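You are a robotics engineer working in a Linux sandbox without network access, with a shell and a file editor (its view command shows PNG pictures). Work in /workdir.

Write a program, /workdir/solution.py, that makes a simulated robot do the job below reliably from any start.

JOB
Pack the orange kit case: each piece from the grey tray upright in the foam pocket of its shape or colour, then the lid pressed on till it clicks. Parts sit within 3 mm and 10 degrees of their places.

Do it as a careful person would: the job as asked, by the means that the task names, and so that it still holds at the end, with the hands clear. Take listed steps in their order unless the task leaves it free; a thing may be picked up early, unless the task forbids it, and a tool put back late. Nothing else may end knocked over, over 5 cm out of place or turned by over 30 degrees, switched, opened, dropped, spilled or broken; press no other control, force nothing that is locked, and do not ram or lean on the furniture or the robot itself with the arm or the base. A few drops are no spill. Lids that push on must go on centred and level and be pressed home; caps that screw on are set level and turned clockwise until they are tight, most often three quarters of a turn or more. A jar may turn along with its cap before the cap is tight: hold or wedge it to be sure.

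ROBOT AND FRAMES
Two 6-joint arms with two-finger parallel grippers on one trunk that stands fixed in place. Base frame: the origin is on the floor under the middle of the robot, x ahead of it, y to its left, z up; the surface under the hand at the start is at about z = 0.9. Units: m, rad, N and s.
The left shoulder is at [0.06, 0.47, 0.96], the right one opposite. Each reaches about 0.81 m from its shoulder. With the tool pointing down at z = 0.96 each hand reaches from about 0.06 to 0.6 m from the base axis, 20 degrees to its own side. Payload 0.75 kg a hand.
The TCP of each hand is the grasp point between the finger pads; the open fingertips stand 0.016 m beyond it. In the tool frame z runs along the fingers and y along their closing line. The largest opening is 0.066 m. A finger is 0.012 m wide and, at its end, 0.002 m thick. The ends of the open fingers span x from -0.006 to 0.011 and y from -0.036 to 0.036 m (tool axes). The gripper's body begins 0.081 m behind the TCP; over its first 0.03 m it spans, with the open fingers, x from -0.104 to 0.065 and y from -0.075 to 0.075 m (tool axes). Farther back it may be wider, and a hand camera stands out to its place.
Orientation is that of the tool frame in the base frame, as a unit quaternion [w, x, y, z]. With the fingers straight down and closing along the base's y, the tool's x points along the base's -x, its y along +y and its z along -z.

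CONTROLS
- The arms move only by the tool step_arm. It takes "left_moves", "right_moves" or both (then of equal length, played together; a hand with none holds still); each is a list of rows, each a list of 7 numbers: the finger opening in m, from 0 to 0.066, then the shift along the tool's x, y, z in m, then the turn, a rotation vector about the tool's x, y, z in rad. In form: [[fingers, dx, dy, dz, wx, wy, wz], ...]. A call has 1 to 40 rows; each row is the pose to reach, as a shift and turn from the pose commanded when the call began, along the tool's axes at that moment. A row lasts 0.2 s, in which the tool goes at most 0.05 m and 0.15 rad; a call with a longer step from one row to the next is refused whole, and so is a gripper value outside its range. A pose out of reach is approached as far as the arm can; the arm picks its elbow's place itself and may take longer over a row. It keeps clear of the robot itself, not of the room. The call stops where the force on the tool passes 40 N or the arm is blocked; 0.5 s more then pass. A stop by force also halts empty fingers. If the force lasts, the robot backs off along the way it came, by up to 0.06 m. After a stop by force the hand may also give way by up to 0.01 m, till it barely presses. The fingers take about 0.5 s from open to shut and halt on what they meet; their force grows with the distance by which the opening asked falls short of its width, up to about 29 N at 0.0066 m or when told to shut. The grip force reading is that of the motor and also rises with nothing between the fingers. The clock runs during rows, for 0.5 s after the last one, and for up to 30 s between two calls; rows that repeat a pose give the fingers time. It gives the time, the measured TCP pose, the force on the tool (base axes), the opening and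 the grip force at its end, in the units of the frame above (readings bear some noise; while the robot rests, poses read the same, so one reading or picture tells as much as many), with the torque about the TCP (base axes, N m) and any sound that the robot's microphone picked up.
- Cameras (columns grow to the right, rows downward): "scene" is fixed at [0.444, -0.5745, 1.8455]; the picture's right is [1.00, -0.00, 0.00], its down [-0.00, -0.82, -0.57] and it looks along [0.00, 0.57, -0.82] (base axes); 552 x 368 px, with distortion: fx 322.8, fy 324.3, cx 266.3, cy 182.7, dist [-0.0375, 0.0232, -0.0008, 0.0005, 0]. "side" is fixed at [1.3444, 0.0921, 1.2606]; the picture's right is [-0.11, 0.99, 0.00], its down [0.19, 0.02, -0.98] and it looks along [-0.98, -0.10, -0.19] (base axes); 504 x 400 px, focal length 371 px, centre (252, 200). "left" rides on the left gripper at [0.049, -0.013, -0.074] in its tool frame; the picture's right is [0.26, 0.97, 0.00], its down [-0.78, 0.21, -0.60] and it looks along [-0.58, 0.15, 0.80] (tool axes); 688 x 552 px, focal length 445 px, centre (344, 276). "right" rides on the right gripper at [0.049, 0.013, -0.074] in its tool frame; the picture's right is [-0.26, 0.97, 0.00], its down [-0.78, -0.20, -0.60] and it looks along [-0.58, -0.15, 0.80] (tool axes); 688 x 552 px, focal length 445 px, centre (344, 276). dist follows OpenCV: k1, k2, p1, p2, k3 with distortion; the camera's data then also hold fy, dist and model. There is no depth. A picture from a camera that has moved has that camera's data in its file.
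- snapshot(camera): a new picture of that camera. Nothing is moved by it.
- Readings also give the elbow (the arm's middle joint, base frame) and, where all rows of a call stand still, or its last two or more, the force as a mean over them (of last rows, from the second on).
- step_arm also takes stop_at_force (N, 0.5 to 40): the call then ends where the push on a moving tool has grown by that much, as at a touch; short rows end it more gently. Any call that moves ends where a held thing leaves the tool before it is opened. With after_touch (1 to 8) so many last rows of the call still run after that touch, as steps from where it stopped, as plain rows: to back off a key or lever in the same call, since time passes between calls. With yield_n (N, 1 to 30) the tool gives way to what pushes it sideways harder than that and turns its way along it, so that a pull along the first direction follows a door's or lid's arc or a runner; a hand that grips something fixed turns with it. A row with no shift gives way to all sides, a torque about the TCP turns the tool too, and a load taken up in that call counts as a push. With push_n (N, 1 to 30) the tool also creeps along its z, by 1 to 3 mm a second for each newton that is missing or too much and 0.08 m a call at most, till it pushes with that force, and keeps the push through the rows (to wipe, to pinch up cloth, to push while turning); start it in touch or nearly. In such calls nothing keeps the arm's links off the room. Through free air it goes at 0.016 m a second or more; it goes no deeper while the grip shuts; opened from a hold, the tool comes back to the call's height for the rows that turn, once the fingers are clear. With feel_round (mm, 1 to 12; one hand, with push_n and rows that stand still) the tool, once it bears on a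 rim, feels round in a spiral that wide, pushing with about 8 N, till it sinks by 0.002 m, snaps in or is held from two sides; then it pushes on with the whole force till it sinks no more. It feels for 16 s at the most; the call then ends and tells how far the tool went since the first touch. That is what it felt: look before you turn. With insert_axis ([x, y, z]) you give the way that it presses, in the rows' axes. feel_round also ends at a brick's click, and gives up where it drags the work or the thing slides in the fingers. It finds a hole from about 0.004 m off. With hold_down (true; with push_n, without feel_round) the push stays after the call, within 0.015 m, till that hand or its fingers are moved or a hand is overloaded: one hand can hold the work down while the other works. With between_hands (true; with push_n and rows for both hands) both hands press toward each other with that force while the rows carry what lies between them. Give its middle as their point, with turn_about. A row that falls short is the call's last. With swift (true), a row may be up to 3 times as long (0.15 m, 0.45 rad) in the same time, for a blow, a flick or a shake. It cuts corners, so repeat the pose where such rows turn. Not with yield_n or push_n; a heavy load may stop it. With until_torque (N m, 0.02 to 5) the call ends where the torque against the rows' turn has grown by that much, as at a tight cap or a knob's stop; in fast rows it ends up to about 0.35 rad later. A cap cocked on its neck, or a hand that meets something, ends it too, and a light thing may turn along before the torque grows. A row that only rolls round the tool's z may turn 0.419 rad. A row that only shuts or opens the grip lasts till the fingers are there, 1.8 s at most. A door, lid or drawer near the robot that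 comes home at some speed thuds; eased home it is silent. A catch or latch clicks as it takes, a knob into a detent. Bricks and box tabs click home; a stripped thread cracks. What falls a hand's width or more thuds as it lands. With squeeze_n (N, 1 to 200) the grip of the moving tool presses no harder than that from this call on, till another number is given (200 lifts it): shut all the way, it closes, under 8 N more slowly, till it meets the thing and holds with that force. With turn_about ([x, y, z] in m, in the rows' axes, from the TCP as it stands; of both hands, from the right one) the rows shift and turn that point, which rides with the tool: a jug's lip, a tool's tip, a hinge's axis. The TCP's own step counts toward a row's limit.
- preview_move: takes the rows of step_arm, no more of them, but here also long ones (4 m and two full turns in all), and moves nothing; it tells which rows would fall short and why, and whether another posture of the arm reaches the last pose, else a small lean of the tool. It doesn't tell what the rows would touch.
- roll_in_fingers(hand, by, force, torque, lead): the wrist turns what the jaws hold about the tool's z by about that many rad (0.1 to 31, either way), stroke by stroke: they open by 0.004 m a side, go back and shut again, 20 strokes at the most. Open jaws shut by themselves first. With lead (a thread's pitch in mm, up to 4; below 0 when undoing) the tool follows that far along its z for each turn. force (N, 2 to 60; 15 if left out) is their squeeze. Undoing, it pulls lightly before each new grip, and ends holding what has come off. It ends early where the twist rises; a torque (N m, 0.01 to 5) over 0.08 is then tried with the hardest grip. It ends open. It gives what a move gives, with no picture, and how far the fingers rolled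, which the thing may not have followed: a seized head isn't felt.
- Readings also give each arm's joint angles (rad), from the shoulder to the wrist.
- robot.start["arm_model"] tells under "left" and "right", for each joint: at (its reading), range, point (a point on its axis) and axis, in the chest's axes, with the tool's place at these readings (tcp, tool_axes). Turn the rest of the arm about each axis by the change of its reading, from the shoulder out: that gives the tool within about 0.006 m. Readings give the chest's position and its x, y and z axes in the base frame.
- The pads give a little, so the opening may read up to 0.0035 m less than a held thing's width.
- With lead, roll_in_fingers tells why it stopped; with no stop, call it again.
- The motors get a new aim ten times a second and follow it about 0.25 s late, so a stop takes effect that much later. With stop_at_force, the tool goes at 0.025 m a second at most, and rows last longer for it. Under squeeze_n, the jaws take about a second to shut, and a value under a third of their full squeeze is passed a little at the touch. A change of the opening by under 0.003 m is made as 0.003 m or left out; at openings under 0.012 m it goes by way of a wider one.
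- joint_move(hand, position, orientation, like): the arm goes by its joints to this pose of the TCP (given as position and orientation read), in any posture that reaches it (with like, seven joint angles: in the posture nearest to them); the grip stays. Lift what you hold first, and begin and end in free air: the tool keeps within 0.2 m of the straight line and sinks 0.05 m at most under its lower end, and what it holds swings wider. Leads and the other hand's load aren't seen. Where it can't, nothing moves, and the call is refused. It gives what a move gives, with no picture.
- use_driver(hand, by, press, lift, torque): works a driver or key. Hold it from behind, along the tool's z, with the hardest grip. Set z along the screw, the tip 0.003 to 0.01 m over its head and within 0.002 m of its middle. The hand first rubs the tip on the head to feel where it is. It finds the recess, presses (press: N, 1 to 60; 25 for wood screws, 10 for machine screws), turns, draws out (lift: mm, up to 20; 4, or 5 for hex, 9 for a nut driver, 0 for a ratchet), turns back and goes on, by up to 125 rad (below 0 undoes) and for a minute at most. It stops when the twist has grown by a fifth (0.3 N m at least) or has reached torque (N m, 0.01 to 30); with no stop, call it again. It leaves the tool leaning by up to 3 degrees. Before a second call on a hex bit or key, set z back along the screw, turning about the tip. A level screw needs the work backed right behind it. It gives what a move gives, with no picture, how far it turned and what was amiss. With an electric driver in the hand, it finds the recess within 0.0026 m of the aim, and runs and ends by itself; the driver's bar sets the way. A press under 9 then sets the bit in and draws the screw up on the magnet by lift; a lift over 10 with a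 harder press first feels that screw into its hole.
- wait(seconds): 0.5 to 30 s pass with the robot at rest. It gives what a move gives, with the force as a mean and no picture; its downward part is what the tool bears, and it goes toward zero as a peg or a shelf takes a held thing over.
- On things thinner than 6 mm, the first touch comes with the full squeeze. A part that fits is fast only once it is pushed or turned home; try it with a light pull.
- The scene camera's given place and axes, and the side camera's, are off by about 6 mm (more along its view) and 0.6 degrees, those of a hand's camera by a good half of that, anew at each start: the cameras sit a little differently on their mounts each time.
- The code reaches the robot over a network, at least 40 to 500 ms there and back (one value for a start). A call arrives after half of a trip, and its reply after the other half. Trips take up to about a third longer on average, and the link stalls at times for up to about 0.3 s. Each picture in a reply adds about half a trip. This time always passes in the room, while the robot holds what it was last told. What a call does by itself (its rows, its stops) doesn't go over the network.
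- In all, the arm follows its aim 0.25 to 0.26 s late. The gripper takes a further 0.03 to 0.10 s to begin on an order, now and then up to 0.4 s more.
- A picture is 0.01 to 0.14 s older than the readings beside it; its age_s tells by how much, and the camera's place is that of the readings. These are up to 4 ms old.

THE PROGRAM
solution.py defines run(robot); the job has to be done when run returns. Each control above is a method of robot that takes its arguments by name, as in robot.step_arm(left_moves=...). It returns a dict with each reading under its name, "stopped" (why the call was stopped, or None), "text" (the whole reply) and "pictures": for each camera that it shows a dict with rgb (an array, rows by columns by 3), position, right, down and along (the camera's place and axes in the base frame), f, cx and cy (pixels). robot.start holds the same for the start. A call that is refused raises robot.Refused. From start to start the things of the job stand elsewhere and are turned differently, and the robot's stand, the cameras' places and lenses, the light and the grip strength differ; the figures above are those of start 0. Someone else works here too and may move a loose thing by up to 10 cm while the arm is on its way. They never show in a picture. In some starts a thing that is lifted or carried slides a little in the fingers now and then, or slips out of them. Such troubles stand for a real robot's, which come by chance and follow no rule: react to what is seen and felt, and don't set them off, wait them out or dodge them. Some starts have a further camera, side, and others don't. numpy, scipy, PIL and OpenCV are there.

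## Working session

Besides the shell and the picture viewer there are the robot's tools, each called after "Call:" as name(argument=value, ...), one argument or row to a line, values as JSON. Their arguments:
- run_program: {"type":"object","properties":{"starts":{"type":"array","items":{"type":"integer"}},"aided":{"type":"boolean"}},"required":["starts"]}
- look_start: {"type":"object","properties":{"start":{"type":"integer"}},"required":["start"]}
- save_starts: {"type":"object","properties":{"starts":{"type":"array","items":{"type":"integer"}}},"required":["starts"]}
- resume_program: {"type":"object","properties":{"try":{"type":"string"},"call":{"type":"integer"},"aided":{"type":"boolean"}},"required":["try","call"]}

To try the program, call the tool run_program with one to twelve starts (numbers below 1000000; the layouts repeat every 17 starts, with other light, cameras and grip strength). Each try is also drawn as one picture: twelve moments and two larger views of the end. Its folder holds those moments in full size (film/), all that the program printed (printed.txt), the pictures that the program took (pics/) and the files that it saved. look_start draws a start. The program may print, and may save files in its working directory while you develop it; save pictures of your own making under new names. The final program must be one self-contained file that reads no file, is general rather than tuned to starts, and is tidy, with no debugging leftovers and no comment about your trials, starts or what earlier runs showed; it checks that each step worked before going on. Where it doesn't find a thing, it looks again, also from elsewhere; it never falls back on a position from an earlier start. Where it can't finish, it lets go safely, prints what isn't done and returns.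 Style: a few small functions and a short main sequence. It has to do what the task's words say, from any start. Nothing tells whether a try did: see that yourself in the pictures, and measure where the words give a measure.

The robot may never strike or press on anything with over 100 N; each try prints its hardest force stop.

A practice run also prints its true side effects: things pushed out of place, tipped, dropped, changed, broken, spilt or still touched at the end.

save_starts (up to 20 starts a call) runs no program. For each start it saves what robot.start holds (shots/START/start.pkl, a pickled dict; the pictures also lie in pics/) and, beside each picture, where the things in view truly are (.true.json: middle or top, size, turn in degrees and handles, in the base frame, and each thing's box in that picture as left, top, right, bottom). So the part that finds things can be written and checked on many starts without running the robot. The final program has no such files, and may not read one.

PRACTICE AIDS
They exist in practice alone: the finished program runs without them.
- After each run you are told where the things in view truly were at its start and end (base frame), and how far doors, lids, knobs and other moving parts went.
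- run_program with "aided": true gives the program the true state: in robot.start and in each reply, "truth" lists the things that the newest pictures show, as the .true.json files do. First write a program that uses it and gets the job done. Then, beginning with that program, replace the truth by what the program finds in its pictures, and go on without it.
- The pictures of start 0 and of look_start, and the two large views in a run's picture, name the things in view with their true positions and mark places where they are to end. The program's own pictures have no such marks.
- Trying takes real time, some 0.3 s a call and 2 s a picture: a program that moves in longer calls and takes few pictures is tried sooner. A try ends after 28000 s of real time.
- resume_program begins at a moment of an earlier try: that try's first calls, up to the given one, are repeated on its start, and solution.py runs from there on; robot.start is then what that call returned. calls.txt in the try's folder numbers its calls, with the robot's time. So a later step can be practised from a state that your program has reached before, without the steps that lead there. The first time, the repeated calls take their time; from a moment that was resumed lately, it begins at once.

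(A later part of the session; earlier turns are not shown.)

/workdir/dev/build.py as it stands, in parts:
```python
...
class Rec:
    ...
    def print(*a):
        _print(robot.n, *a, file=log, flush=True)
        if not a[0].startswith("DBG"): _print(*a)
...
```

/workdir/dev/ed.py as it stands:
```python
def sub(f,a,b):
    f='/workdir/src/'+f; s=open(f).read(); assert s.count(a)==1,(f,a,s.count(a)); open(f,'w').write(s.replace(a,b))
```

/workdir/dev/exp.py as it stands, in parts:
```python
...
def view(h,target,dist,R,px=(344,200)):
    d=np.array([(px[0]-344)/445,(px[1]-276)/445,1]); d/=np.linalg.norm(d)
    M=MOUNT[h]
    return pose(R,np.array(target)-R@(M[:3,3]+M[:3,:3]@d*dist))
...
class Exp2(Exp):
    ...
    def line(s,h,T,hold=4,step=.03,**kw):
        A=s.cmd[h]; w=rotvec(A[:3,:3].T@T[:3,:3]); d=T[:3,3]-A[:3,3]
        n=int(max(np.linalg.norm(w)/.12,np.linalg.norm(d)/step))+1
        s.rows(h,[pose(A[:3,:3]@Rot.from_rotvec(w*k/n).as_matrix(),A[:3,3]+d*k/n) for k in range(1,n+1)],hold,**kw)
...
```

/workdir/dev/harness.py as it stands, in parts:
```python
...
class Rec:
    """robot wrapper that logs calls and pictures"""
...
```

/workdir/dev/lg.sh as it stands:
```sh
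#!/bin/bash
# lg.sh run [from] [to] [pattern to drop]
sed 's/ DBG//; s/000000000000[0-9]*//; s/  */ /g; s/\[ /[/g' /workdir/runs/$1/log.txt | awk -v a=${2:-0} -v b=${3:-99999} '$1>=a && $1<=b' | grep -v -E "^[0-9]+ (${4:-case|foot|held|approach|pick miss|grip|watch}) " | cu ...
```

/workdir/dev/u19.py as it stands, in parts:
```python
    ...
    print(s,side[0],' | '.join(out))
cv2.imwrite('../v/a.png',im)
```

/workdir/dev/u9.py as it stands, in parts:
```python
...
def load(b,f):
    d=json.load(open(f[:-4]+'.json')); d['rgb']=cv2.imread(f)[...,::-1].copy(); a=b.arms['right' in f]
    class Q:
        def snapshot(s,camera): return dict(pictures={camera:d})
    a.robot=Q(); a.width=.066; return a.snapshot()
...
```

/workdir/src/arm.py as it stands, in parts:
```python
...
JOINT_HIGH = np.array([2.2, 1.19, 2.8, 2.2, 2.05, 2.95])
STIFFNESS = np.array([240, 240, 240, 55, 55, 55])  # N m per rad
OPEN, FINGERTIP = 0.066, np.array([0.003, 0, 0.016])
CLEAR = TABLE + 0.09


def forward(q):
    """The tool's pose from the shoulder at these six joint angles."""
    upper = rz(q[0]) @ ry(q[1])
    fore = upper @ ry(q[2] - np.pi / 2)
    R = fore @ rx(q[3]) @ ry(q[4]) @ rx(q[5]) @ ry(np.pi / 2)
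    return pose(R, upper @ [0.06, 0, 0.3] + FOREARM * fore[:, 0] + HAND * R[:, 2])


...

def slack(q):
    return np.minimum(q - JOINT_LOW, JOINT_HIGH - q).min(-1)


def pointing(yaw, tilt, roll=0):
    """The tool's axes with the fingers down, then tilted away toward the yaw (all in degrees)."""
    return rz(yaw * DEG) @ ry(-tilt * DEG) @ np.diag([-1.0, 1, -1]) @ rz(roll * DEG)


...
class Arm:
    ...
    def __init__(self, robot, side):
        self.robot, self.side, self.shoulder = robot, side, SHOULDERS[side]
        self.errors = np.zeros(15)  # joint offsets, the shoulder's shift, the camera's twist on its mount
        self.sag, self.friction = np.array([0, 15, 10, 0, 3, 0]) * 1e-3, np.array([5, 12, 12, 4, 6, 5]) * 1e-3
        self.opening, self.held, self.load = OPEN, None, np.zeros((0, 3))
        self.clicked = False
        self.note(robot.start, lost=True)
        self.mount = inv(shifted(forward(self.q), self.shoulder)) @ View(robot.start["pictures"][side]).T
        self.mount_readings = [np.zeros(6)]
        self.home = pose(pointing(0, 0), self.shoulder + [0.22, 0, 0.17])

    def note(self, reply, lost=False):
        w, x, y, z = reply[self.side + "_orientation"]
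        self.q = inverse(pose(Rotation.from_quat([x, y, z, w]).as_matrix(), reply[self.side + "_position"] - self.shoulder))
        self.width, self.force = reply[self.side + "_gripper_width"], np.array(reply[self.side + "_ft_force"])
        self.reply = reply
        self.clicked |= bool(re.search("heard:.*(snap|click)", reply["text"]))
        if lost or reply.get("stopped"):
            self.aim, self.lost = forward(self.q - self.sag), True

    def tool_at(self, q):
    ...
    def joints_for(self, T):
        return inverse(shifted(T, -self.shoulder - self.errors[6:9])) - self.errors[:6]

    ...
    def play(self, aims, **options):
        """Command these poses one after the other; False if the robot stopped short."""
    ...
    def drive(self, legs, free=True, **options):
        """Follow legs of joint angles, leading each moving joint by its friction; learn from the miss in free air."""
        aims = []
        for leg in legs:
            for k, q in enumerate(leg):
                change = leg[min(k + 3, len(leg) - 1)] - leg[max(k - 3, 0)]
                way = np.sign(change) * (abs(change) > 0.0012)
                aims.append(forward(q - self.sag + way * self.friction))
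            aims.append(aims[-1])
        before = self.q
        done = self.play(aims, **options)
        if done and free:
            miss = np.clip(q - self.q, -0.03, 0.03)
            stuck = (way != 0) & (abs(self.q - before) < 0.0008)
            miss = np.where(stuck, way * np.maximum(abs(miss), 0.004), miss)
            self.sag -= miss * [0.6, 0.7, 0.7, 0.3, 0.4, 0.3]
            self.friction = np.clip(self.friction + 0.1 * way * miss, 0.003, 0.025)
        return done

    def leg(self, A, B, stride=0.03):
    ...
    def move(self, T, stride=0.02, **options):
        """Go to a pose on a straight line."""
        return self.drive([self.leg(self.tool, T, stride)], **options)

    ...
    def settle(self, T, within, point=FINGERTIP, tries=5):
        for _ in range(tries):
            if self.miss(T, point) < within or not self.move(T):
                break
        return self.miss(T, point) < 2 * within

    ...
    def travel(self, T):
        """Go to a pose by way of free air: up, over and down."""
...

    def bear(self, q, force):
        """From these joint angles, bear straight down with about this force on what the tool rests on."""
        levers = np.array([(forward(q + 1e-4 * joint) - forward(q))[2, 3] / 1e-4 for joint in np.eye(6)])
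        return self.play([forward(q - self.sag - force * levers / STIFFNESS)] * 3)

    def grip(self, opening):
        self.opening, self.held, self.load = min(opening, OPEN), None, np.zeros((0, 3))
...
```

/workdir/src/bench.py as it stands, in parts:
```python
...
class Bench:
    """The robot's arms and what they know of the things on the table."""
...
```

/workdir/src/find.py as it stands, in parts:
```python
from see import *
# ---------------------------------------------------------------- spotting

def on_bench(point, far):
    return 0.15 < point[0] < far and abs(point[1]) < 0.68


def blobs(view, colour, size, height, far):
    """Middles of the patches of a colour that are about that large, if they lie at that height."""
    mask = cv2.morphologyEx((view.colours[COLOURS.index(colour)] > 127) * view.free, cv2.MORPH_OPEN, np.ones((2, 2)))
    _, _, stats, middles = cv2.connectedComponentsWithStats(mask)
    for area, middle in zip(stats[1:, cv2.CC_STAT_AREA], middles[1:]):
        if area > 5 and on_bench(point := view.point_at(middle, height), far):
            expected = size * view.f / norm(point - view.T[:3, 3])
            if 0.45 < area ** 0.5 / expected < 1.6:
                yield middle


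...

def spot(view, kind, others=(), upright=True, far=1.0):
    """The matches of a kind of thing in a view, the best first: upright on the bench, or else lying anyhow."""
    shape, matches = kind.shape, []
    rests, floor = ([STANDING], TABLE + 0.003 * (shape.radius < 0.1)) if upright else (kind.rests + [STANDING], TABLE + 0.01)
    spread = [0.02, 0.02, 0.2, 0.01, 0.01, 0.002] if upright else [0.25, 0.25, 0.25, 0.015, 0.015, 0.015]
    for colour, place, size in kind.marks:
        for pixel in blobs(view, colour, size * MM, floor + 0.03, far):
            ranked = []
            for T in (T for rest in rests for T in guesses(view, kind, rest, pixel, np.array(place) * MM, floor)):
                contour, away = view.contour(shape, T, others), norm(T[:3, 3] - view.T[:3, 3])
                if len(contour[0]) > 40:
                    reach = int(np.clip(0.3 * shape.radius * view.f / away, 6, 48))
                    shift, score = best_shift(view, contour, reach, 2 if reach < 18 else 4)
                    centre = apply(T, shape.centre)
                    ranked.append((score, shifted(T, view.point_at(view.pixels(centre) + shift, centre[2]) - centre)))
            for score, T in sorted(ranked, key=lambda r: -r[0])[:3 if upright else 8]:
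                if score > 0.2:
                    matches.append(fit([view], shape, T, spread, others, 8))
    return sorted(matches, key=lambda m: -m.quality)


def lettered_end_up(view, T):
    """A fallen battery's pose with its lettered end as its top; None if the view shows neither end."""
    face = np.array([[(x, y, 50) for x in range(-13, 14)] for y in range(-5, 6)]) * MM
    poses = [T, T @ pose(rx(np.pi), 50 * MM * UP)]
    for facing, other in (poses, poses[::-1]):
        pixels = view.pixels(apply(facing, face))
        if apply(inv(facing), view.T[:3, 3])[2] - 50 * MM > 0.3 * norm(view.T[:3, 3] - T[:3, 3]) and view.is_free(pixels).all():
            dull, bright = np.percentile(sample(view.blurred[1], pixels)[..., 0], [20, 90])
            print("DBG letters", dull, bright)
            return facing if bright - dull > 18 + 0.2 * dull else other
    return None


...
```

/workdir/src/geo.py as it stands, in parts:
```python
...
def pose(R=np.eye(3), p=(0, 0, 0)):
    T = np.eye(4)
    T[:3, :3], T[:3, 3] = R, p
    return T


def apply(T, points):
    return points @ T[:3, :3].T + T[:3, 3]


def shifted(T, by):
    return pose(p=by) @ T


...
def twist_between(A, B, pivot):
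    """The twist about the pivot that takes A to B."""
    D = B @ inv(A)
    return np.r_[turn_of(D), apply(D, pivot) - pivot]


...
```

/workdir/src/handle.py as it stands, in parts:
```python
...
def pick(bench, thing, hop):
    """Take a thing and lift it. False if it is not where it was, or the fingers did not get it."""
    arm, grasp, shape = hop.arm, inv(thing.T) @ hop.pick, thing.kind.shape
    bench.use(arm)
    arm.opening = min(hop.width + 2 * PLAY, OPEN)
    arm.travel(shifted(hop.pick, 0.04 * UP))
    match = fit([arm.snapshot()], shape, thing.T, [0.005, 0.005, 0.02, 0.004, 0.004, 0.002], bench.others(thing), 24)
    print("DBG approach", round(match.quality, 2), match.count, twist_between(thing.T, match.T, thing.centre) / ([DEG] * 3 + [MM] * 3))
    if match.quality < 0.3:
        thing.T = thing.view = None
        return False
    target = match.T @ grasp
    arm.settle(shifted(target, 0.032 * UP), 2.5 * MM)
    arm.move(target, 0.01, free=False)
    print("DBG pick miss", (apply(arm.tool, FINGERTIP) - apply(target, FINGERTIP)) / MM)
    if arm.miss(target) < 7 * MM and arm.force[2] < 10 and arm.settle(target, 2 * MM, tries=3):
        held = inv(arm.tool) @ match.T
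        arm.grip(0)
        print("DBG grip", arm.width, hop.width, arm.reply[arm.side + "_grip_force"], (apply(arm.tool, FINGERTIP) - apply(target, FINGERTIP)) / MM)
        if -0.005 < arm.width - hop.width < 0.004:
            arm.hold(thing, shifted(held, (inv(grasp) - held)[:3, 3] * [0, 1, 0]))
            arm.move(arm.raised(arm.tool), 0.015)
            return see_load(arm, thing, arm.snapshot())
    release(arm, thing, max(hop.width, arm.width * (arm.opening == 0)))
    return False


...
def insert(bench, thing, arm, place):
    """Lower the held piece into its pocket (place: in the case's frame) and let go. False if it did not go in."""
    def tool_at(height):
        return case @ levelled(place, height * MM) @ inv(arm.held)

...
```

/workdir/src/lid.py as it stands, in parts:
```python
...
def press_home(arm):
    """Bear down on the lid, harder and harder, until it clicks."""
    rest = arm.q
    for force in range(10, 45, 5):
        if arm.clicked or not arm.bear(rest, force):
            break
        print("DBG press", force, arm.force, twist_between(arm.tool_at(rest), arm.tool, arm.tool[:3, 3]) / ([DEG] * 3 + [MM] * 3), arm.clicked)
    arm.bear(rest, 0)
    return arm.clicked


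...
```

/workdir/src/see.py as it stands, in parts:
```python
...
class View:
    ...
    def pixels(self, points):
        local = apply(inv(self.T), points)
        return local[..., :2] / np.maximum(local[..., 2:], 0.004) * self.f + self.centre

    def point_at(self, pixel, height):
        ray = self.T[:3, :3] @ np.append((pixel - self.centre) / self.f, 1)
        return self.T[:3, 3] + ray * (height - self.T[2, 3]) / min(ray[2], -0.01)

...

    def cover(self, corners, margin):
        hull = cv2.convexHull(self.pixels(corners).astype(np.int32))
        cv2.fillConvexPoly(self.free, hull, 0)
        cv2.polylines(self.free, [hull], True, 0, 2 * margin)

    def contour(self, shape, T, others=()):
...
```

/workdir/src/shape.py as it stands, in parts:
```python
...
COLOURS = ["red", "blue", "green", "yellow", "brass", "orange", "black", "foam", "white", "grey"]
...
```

Call:
run_program(
  starts=[14],
  aided=true,
)

```text
start 14: the program ran to its end; ended at 211 s after 200 calls; force stops 0; side effects: none; picture: runs/029_start14/film.png
truly, at the start (base frame, m): trial meter middle [0.588, 0.323, 0.927], turned 99.0 degrees; spare battery pack middle [0.564, 0.138, 0.929], turned 140.0 degrees; sealant bottle middle [0.479, 0.357, 0.93], turned -84.0 degrees; pipe union middle [0.596, 0.217, 0.927], turned 93.0 degrees; pipe union middle [0.487, 0.185, 0.927], turned -94.0 degrees; hot line transmitter middle [0.547, 0.226, 0.93], turned -123.0 degrees; cold line transmitter middle [0.484, 0.302, 0.93], turned -84.0 degrees; radio module middle [0.5, 0.135, 0.93], turned -165.0 degrees; orange case lid middle [0.57, -0.385, 0.936], turned 86.0 degrees; kit goods tray middle [0.538, 0.247, 0.905], turned -84.0 degrees; orange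 kit case middle [0.615, -0.08, 0.915], turned -90.0 degrees
truly, at the end (base frame, m): trial meter middle [0.588, 0.323, 0.927], turned 99.0 degrees; spare battery pack middle [0.564, 0.138, 0.929], turned 140.0 degrees; sealant bottle middle [0.479, 0.357, 0.93], turned -84.0 degrees; pipe union middle [0.596, 0.217, 0.927], turned 93.0 degrees; pipe union middle [0.487, 0.185, 0.927], turned -94.0 degrees; hot line transmitter middle [0.547, 0.226, 0.93], turned -123.0 degrees; cold line transmitter middle [0.484, 0.302, 0.93], turned -84.0 degrees; radio module middle [0.5, 0.135, 0.93], turned -165.0 degrees; orange case lid middle [0.57, -0.385, 0.936], turned 86.0 degrees; kit goods tray middle [0.538, 0.247, 0.905], turned -84.0 degrees
```

```bash
cd /workdir/dev; cat > u21.py <<'E'
from harness import *
from task import *
import matplotlib; matplotlib.use('Agg'); import matplotlib.pyplot as plt
D=pickle.load(open(f'../runs/029_start14/hyst.pkl','rb'))
fig,ax=plt.subplots(6,5,figsize=(16,13))
for i,(side,rows) in enumerate(D):
    B,A,Q=(np.array([r[k] for r in rows])*1000 for k in range(3))
    for j in range(5):
        ax[i,j].plot(A[:,j]-B[0,j],'k.-'); ax[i,j].plot(Q[:,j]-B[0,j],'r.-'); ax[i,j].grid()
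plt.tight_layout(); plt.savefig('../v/a.png',dpi=80)
E
python u21.py
```

```text
Traceback (most recent call last):
  File "/workdir/dev/u21.py", line 3, in <module>
    import matplotlib; matplotlib.use('Agg'); import matplotlib.pyplot as plt
    ^^^^^^^^^^^^^^^^^
ModuleNotFoundError: No module named 'matplotlib'
```

```bash
cd /workdir/dev; cat > u21.py <<'E'
from harness import *
from task import *
D=pickle.load(open(f'../runs/029_start14/hyst.pkl','rb'))
W,H=270,190; im=np.full((6*H,5*W,3),255,np.uint8)
for i,(side,rows) in enumerate(D):
    B,A,Q=(np.array([r[k] for r in rows])*1000 for k in range(3))
    for j in range(5):
        for g in range(-80,81,20): cv2.line(im,(j*W,int(i*H+H/2-g)),(j*W+W-10,int(i*H+H/2-g)),(225,225,225) if g else (150,150,150))
        for X,c in ((A,(0,0,0)),(Q,(0,0,255))):
            p=np.c_[j*W+5+np.arange(len(X))*8,i*H+H/2-(X[:,j]-B[0,j])].astype(np.int32)
            cv2.polylines(im,[p],False,c,1,cv2.LINE_AA)
            for x in p: cv2.circle(im,tuple(x.tolist()),2,c,-1)
cv2.imwrite('../v/a.png',im)
E
python u21.py
```

```text
(no output)
```

View /workdir/v/a.png

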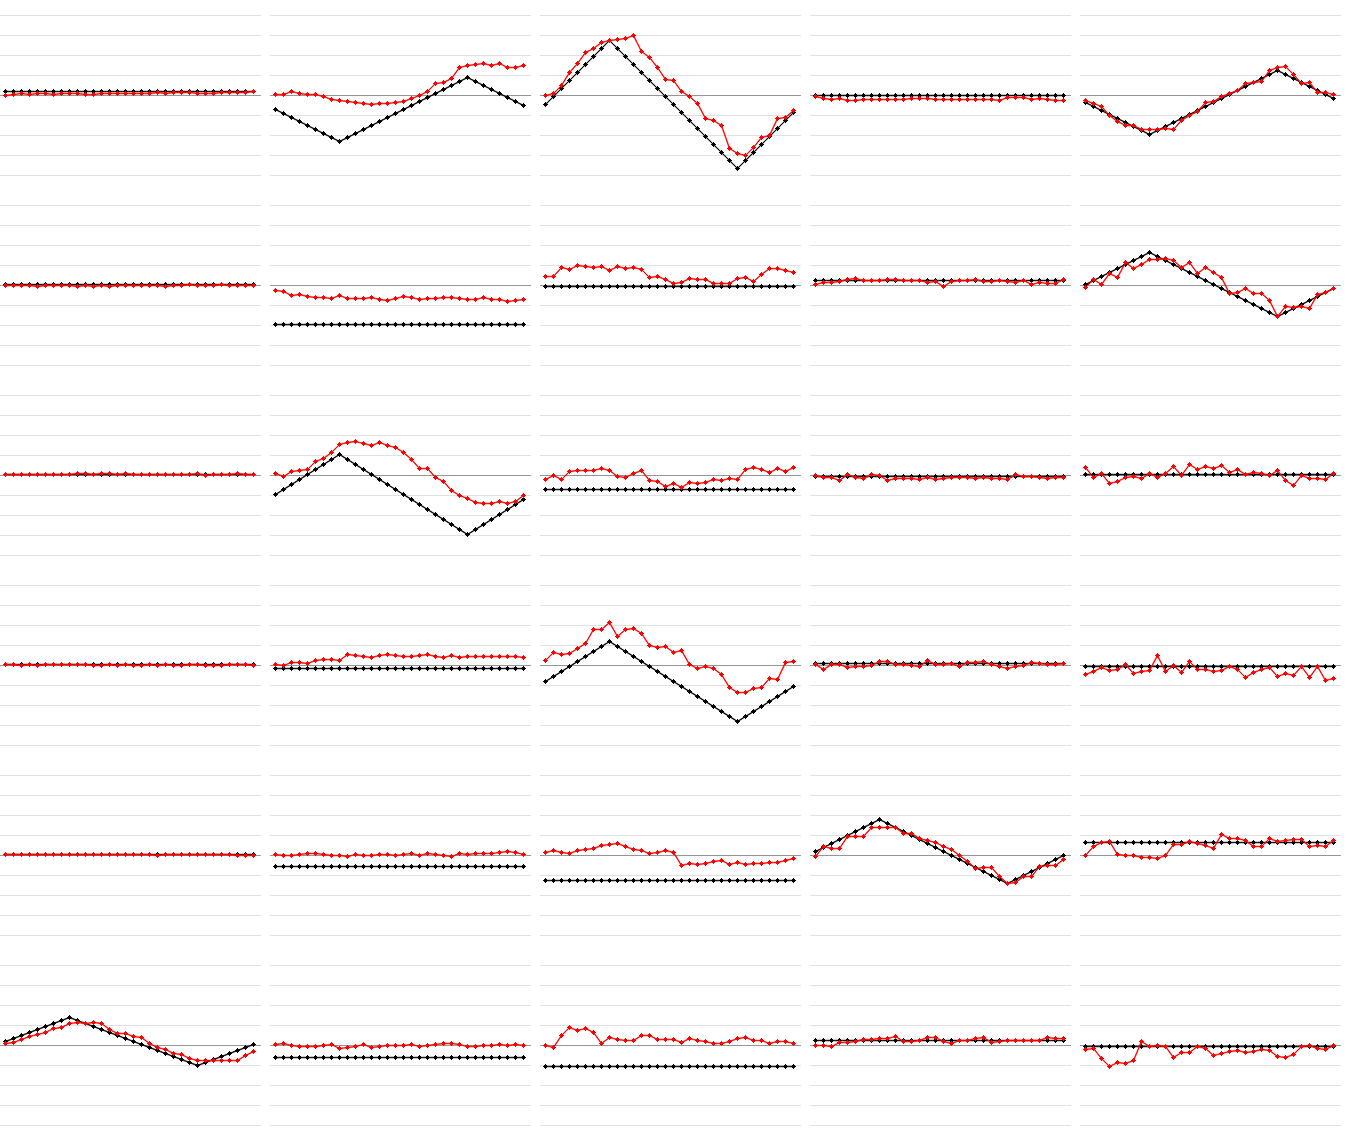

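```bash
cd /workdir; cat > solution.py <<'E'
import sys; sys.path.insert(0,'/workdir/dev')
from harness import *
from task import *
def levers(q): return np.array([(forward(q) - forward(q + 1e-4 * joint))[2, 3] / 1e-4 for joint in np.eye(6)])
def drive(self, legs, free=True, **options):
    aims = []
    for leg in legs:
        for k, q in enumerate(leg):
            change = leg[min(k + 3, len(leg) - 1)] - leg[max(k - 3, 0)]
            way = np.sign(change) * (abs(change) > self.thr)
            L=levers(q)
            rest=q-self.off-L*[0,.042,.028,.02,.03,0]
            aims.append(forward(rest + way * (np.array([4,0,0,2,1.5,4.5])*1e-3+abs(L)*[0,.024,.02,0,0,0])))
        aims.append(aims[-1])
    if self.centre: aims+= [aims[-1], forward(rest)]
    done = self.play(aims, **options)
    if done and free:
        self.off -= np.clip(q - self.q, -0.03, 0.03) * self.gain
    return done
def nudge(self,T):
    tool=self.tool; pivot=apply(tool,FINGERTIP); W=np.array([1/DEG]*3+[2/MM]*3)
    J=np.array([twist_between(tool,self.tool_at(self.q+1e-4*e),pivot)*W for e in np.eye(6)])/1e-4
    d=np.linalg.solve(J@J.T+np.diag(np.array([8,4,4,30,30,30])*1e-3)**2*0+np.diag((np.array([8,4,4,30,30,30])*1e-3)**-2.),J@(twist_between(tool,T,pivot)*W))
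    self.drive([np.array([self.q,self.q+d])])
def run(robot):
    robot=Rec(robot,900); b=Bench(robot); data=[]; import types
    try:
        for a in b.arms: a.travel(a.home)
        a=b.arms[1]; s=-1; old=a.drive
        for variant in range(4):
            rng=np.random.default_rng(1)
            a.drive=old if variant==0 else types.MethodType(drive,a)
            a.off=np.zeros(6); a.gain=(0,.5,.5,.3)[variant]; a.thr=.0012; a.centre=variant==3
            for trial in range(12):
                while True:
                    p=np.array([rng.uniform(.42,.62),-rng.uniform(0,.35),1.02]); T=pose(pointing(np.arctan2(*(p-a.shoulder)[1::-1])/DEG+rng.uniform(-40,40),rng.uniform(5,50)),p)
                    if slack(a.joints_for(T))>.02 and slack(a.joints_for(shifted(T,.04*UP)))>.02: break
                a.travel(shifted(T,.04*UP)); e=[]
                def rec(T): e.append(twist_between(T,a.tool,apply(T,FINGERTIP)))
                rec(shifted(T,.04*UP))
                a.move(T,.01); rec(T)
                for k in range(3):
                    a.move(T) if variant<2 else nudge(a,T)
                    rec(T)
                a.play([a.aim]*4); rec(T)
                data.append((variant,a.q,e))
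        a.travel(a.home)
    except Exception: traceback.print_exc(file=sys.stdout)
    pickle.dump(data,open('hyst.pkl','wb'))
E
```

```text
(no output)
```

Call:
run_program(
  starts=[14,1],
  aided=true,
)

```text
start 14: the program ran to its end; ended at 500 s after 295 calls; force stops 0; side effects: none; picture: runs/030_start14/film.png
truly, at the start (base frame, m): trial meter middle [0.588, 0.323, 0.927], turned 99.0 degrees; spare battery pack middle [0.564, 0.138, 0.929], turned 140.0 degrees; sealant bottle middle [0.479, 0.357, 0.93], turned -84.0 degrees; pipe union middle [0.596, 0.217, 0.927], turned 93.0 degrees; pipe union middle [0.487, 0.185, 0.927], turned -94.0 degrees; hot line transmitter middle [0.547, 0.226, 0.93], turned -123.0 degrees; cold line transmitter middle [0.484, 0.302, 0.93], turned -84.0 degrees; radio module middle [0.5, 0.135, 0.93], turned -165.0 degrees; orange case lid middle [0.57, -0.385, 0.936], turned 86.0 degrees; kit goods tray middle [0.538, 0.247, 0.905], turned -84.0 degrees; orange kit case middle [0.615, -0.08, 0.915], turned -90.0 degrees
truly, at the end (base frame, m): trial meter middle [0.588, 0.323, 0.927], turned 99.0 degrees; spare battery pack middle [0.564, 0.138, 0.929], turned 140.0 degrees; sealant bottle middle [0.479, 0.357, 0.93], turned -84.0 degrees; pipe union middle [0.596, 0.217, 0.927], turned 93.0 degrees; pipe union middle [0.487, 0.185, 0.927], turned -94.0 degrees; hot line transmitter middle [0.547, 0.226, 0.93], turned -123.0 degrees; cold line transmitter middle [0.484, 0.302, 0.93], turned -84.0 degrees; radio module middle [0.5, 0.135, 0.93], turned -165.0 degrees; orange case lid middle [0.57, -0.385, 0.936], turned 86.0 degrees; kit goods tray middle [0.538, 0.247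, 0.905], turned -84.0 degrees
truly, parts that move: flash button slides from 0 (shut) to 2 (open) mm: -0 at the start, -0 to -0 on the way, -0 at the end; programmer lid turns from 0 (shut) to 105 (open) degrees: -0 at the start, -0 to -0 on the way, -0 at the end

start 1: the program ran to its end; ended at 587 s after 295 calls; force stops 0; side effects: none; picture: runs/030_start1/film.png
truly, at the start (base frame, m): trial meter middle [0.516, 0.344, 0.927], turned -87.0 degrees; spare battery pack middle [0.405, 0.222, 0.929], turned -94.0 degrees; sealant bottle middle [0.438, 0.372, 0.93], turned 92.0 degrees; pipe union middle [0.525, 0.196, 0.927], turned 115.0 degrees; pipe union middle [0.466, 0.17, 0.927], turned -90.0 degrees; hot line transmitter middle [0.469, 0.286, 0.93], turned -94.0 degrees; cold line transmitter middle [0.468, 0.228, 0.93], turned -55.0 degrees; radio module middle [0.58, 0.286, 0.926], turned 94.0 degrees; orange case lid middle [0.575, -0.343, 0.938], turned -178.0 degrees; kit goods tray middle [0.474, 0.272, 0.905], turned -87.0 degrees; orange kit case middle [0.515, -0.03, 0.915], turned -90.0 degrees; printed meter cover middle [0.715, 0.173, 0.928], turned 2.0 degrees
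truly, at the end (base frame, m): trial meter middle [0.516, 0.344, 0.927], turned -87.0 degrees; spare battery pack middle [0.405, 0.222, 0.929], turned -94.0 degrees; sealant bottle middle [0.438, 0.372, 0.93], turned 92.0 degrees; pipe union middle [0.525, 0.196, 0.927], turned 115.0 degrees; pipe union middle [0.466, 0.17, 0.927], turned -90.0 degrees; hot line transmitter middle [0.469, 0.286, 0.93], turned -94.0 degrees; cold line transmitter middle [0.468, 0.228, 0.93], turned -55.0 degrees; radio module middle [0.58, 0.286, 0.926], turned 94.0 degrees; orange case lid middle [0.575, -0.343, 0.938], turned -178.0 degrees; kit goods tray middle [0.474, 0.272, 0.905], turned -87.0 degrees; flash button middle [0.627, -0.593, 0.943], slid to -0.0 (shut 0.0, open 0.002); failed resin print middle [0.627, 0.614, 0.917], turned -65.0 degrees
truly, parts that move: flash button slides from 0 (shut) to 2 (open) mm: -0 at the start, -0 to -0 on the way, -0 at the end; programmer lid turns from 0 (shut) to 105 (open) degrees: -0 at the start, -0 to -0 on the way, -0 at the end
```

```bash
cd /workdir/dev; cat > u22.py <<'E'
from harness import *
import glob
np.set_printoptions(precision=1,suppress=True,linewidth=170)
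D=[d for f in glob.glob(f'../runs/{sys.argv[1]}_start*/hyst.pkl') for d in pickle.load(open(f,'rb'))]
for v in sorted({d[0] for d in D}):
    E=np.array([d[2] for d in D if d[0]==v]); r=lambda x:np.sqrt((x**2).mean(0))
    print(v,len(E),'h',r(norm(E[...,3:5],axis=-1))*1e3,'v',r(E[...,5])*1e3,'vmean',E[...,5].mean(0)*1e3,'rot',r(norm(E[...,:3],axis=-1))/DEG)
E
python u22.py 030
```

```text
0 24 h [2.4 1.5 1.4 1.3 1.2 1.2] v [3.3 2.1 1.4 1.7 1.3 1.4] vmean [ 0.3 -0.6 -0.7  0.7 -0.6 -0.6] rot [0.5 0.4 0.4 0.4 0.4 0.4]
1 24 h [2.1 1.2 1.1 1.1 0.8 0.8] v [2.2 1.5 1.1 0.8 0.9 1. ] vmean [-0.4  0.2  0.2  0.   0.1  0.2] rot [0.4 0.3 0.3 0.3 0.3 0.3]
2 24 h [1.7 1.2 1.1 1.  0.8 0.8] v [2.2 1.6 0.8 0.7 0.6 0.6] vmean [-0.   0.5 -0.1 -0.  -0.   0.1] rot [0.4 0.4 0.4 0.4 0.4 0.4]
3 24 h [2.1 1.6 1.1 0.9 0.9 0.9] v [1.7 1.  0.9 0.8 0.8 0.8] vmean [ 0.3  0.   0.1 -0.2 -0.   0. ] rot [0.5 0.4 0.4 0.4 0.4 0.4]
```

```bash
cd /workdir/dev; nproc; free -g | head -2; cat ed.py; cat > e1.py <<'E'
from ed import sub
sub('arm.py','''STIFFNESS = np.array([240, 240, 240, 55, 55, 55])  # N m per rad
''','''STIFFNESS = np.array([240, 240, 240, 55, 55, 55])  # N m per rad
FRICTION = np.array([4, 0, 0, 2, 1.5, 4.5]) * 1e-3  # rad
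SAG, DRAG = np.array([[0, 42, 28, 20, 30, 0], [0, 24, 20, 0, 0, 0]]) * 1e-3  # rad per m of lever
''')
sub('arm.py','''def slack(q):''','''def levers(q):
    """How fast the tool sinks with each joint's angle."""
    return np.array([(forward(q) - forward(q + 1e-4 * joint))[2, 3] / 1e-4 for joint in np.eye(6)])


def slack(q):''')
sub('arm.py','''        self.sag, self.friction = np.array([0, 15, 10, 0, 3, 0]) * 1e-3, np.array([5, 12, 12, 4, 6, 5]) * 1e-3
''','''        self.trim = np.zeros(6)
''')
sub('arm.py','''self.aim, self.lost = forward(self.q - self.sag), True
''','''self.aim, self.lost = self.aim_for(self.q), True

    def aim_for(self, q, way=0, force=0):
        """The pose to command so that the joints, turning that way, end at q and the tool bears down with a force."""
        lever = levers(q)
        return forward(q + self.trim + lever * (force / STIFFNESS - SAG) + way * (FRICTION + DRAG * abs(lever)))
''')
sub('arm.py','''                way = np.sign(change) * (abs(change) > 0.0012)
                aims.append(forward(q - self.sag + way * self.friction))
''','''                aims.append(self.aim_for(q, np.sign(change) * (abs(change) > 0.0012)))
''')
sub('arm.py','''        before = self.q
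        done = self.play(aims, **options)
        if done and free:
            miss = np.clip(q - self.q, -0.03, 0.03)
            stuck = (way != 0) & (abs(self.q - before) < 0.0008)
            miss = np.where(stuck, way * np.maximum(abs(miss), 0.004), miss)
            self.sag -= miss * [0.6, 0.7, 0.7, 0.3, 0.4, 0.3]
            self.friction = np.clip(self.friction + 0.1 * way * miss, 0.003, 0.025)
        return done
''','''        if (done := self.play(aims, **options)) and free:
            self.trim = np.clip(self.trim + 0.5 * (legs[-1][-1] - self.q), -0.03, 0.03)
        return done
''')
sub('arm.py','''    def bear(self, q, force):
        """From these joint angles, bear straight down with about this force on what the tool rests on."""
        levers = np.array([(forward(q + 1e-4 * joint) - forward(q))[2, 3] / 1e-4 for joint in np.eye(6)])
        return self.play([forward(q - self.sag - force * levers / STIFFNESS)] * 3)

''','')
sub('lid.py','not arm.bear(rest, force):','not arm.play([arm.aim_for(rest, force=force)] * 3):')
sub('lid.py','    arm.bear(rest, 0)\n','    arm.play([arm.aim_for(rest)] * 3)\n')
sub('handle.py','arm.force[2] < 10 and arm.settle(target, 2 * MM, tries=3):','arm.force[2] < 10 and arm.settle(target, 2.3 * MM, tries=4):')

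sub('find.py','''def on_bench(point, far):
    return 0.15 < point[0] < far and abs(point[1]) < 0.68


def blobs(view, colour, size, height, far):''','''def within(area, points):
    """Which points lie over an area, given by its lowest and its highest x and y."""
    return ((area[0] < points[..., :2]) & (points[..., :2] < area[1])).all(-1)


def blobs(view, colour, size, height, area):''')
sub('find.py','''    for area, middle in zip(stats[1:, cv2.CC_STAT_AREA], middles[1:]):
        if area > 5 and on_bench(point := view.point_at(middle, height), far):
            expected = size * view.f / norm(point - view.T[:3, 3])
            if 0.45 < area ** 0.5 / expected < 1.6:''','''    for count, middle in zip(stats[1:, cv2.CC_STAT_AREA], middles[1:]):
        if count > 5 and within(area, point := view.point_at(middle, height)):
            expected = size * view.f / norm(point - view.T[:3, 3])
            if 0.45 < count ** 0.5 / expected < 1.6:''')
sub('find.py','def spot(view, kind, others=(), upright=True, far=1.0):','def spot(view, kind, others=(), upright=True, area=REACH):')
sub('find.py','floor + 0.03, far):','floor + 0.03, area):')
sub('find.py','''# ---------------------------------------------------------------- spotting
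''','''# ---------------------------------------------------------------- spotting

REACH = np.array([[0.15, -0.68], [0.82, 0.68]])

''')
sub('find.py','''def lettered_end_up(''','''def is_filled(view, shape, T):
    """Whether each solid of a shape shows its colour where it is in front."""
    front = np.zeros_like(view.free)
    solids = sorted(shape.solids, key=lambda s: -norm(apply(T, s.corners.mean(0)) - view.T[:3, 3]))
    for number, solid in enumerate(solids, 1):
        cv2.fillConvexPoly(front, view.hull(apply(T, solid.corners)), number)
    shown = [view.colours[COLOURS.index(s.colour)][front * view.free == number] for number, s in enumerate(solids, 1)]
    print("DBG filled", [(len(a), round(a.mean()) if len(a) else 0) for a in shown])
    return all(agreement.mean() > 140 for agreement in shown if len(agreement) > 20)


def lettered_end_up(''')
sub('see.py','''    def cover(self, corners, margin):
        hull = cv2.convexHull(self.pixels(corners).astype(np.int32))
        cv2.fillConvexPoly(self.free, hull, 0)
        cv2.polylines(self.free, [hull], True, 0, 2 * margin)
''','''    def hull(self, corners):
        return cv2.convexHull(self.pixels(corners).astype(np.int32))

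    def cover(self, corners, margin):
        cv2.fillConvexPoly(self.free, self.hull(corners), 0)
        cv2.polylines(self.free, [self.hull(corners)], True, 0, 2 * margin)
''')
E
python e1.py; ./lg.sh 027_start14 0 9999 | grep -E 'radio' | head -60
```

```text
2
               total        used        free      shared  buff/cache   available
Mem:               3           0           3           0           0           3
def sub(f,a,b):
    f='/workdir/src/'+f; s=open(f).read(); assert s.count(a)==1,(f,a,s.count(a)); open(f,'w').write(s.replace(a,b))
52 found radio [540.7 136.8 913.9] 48 0.51 182
94 gone radio 0.2 189
107 found radio [453. 309.2 932.8] 64 0.45 165
195 gone radio 0.18 135
214 found radio [776.7 318.3 913.9] 87 0.59 162
253 locate radio 0.45 217 False [787.4 349.7 928.2] 3.3
255 locate radio 0.48 202 False [794.7 310.5 935.6] 100.1
257 locate radio 0.56 168 False [768.1 357.1 935.5] 95.8
259 locate radio 0.54 160 False [794. 391.4 930.8] 91.4
261 locate radio 0.49 145 True [802. 382.7 921.6] 90.4
362 locate radio 0.58 174 False [793.3 366.7 896.6] 80.4
365 locate radio 0.5 177 True [794.4 317.2 934.3] 26.6
365 hop radio left slant 35 0.022 15.4 False [447.7 53. ]
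370 found radio [680.6 670.8 930.2] 0 0.5 92
417 locate radio 0.45 151 False [712.2 590.3 931.9] 115.8
419 locate radio 0.4 162 True [709.6 589.5 931.8] 115.2
457 locate radio 0.53 162 True [710.7 588.6 926.8] 103.8
473 locate radio 0.43 179 True [710. 587.4 924.4] 102.2
503 locate radio 0.64 184 False [712. 587.7 922.3] 103.9
505 locate radio 0.44 179 True [709.8 587.6 923.7] 95.7
507 locate radio 0.49 203 True [709.7 587.6 924.3] 100.4
509 Not in place: radio, lid
```

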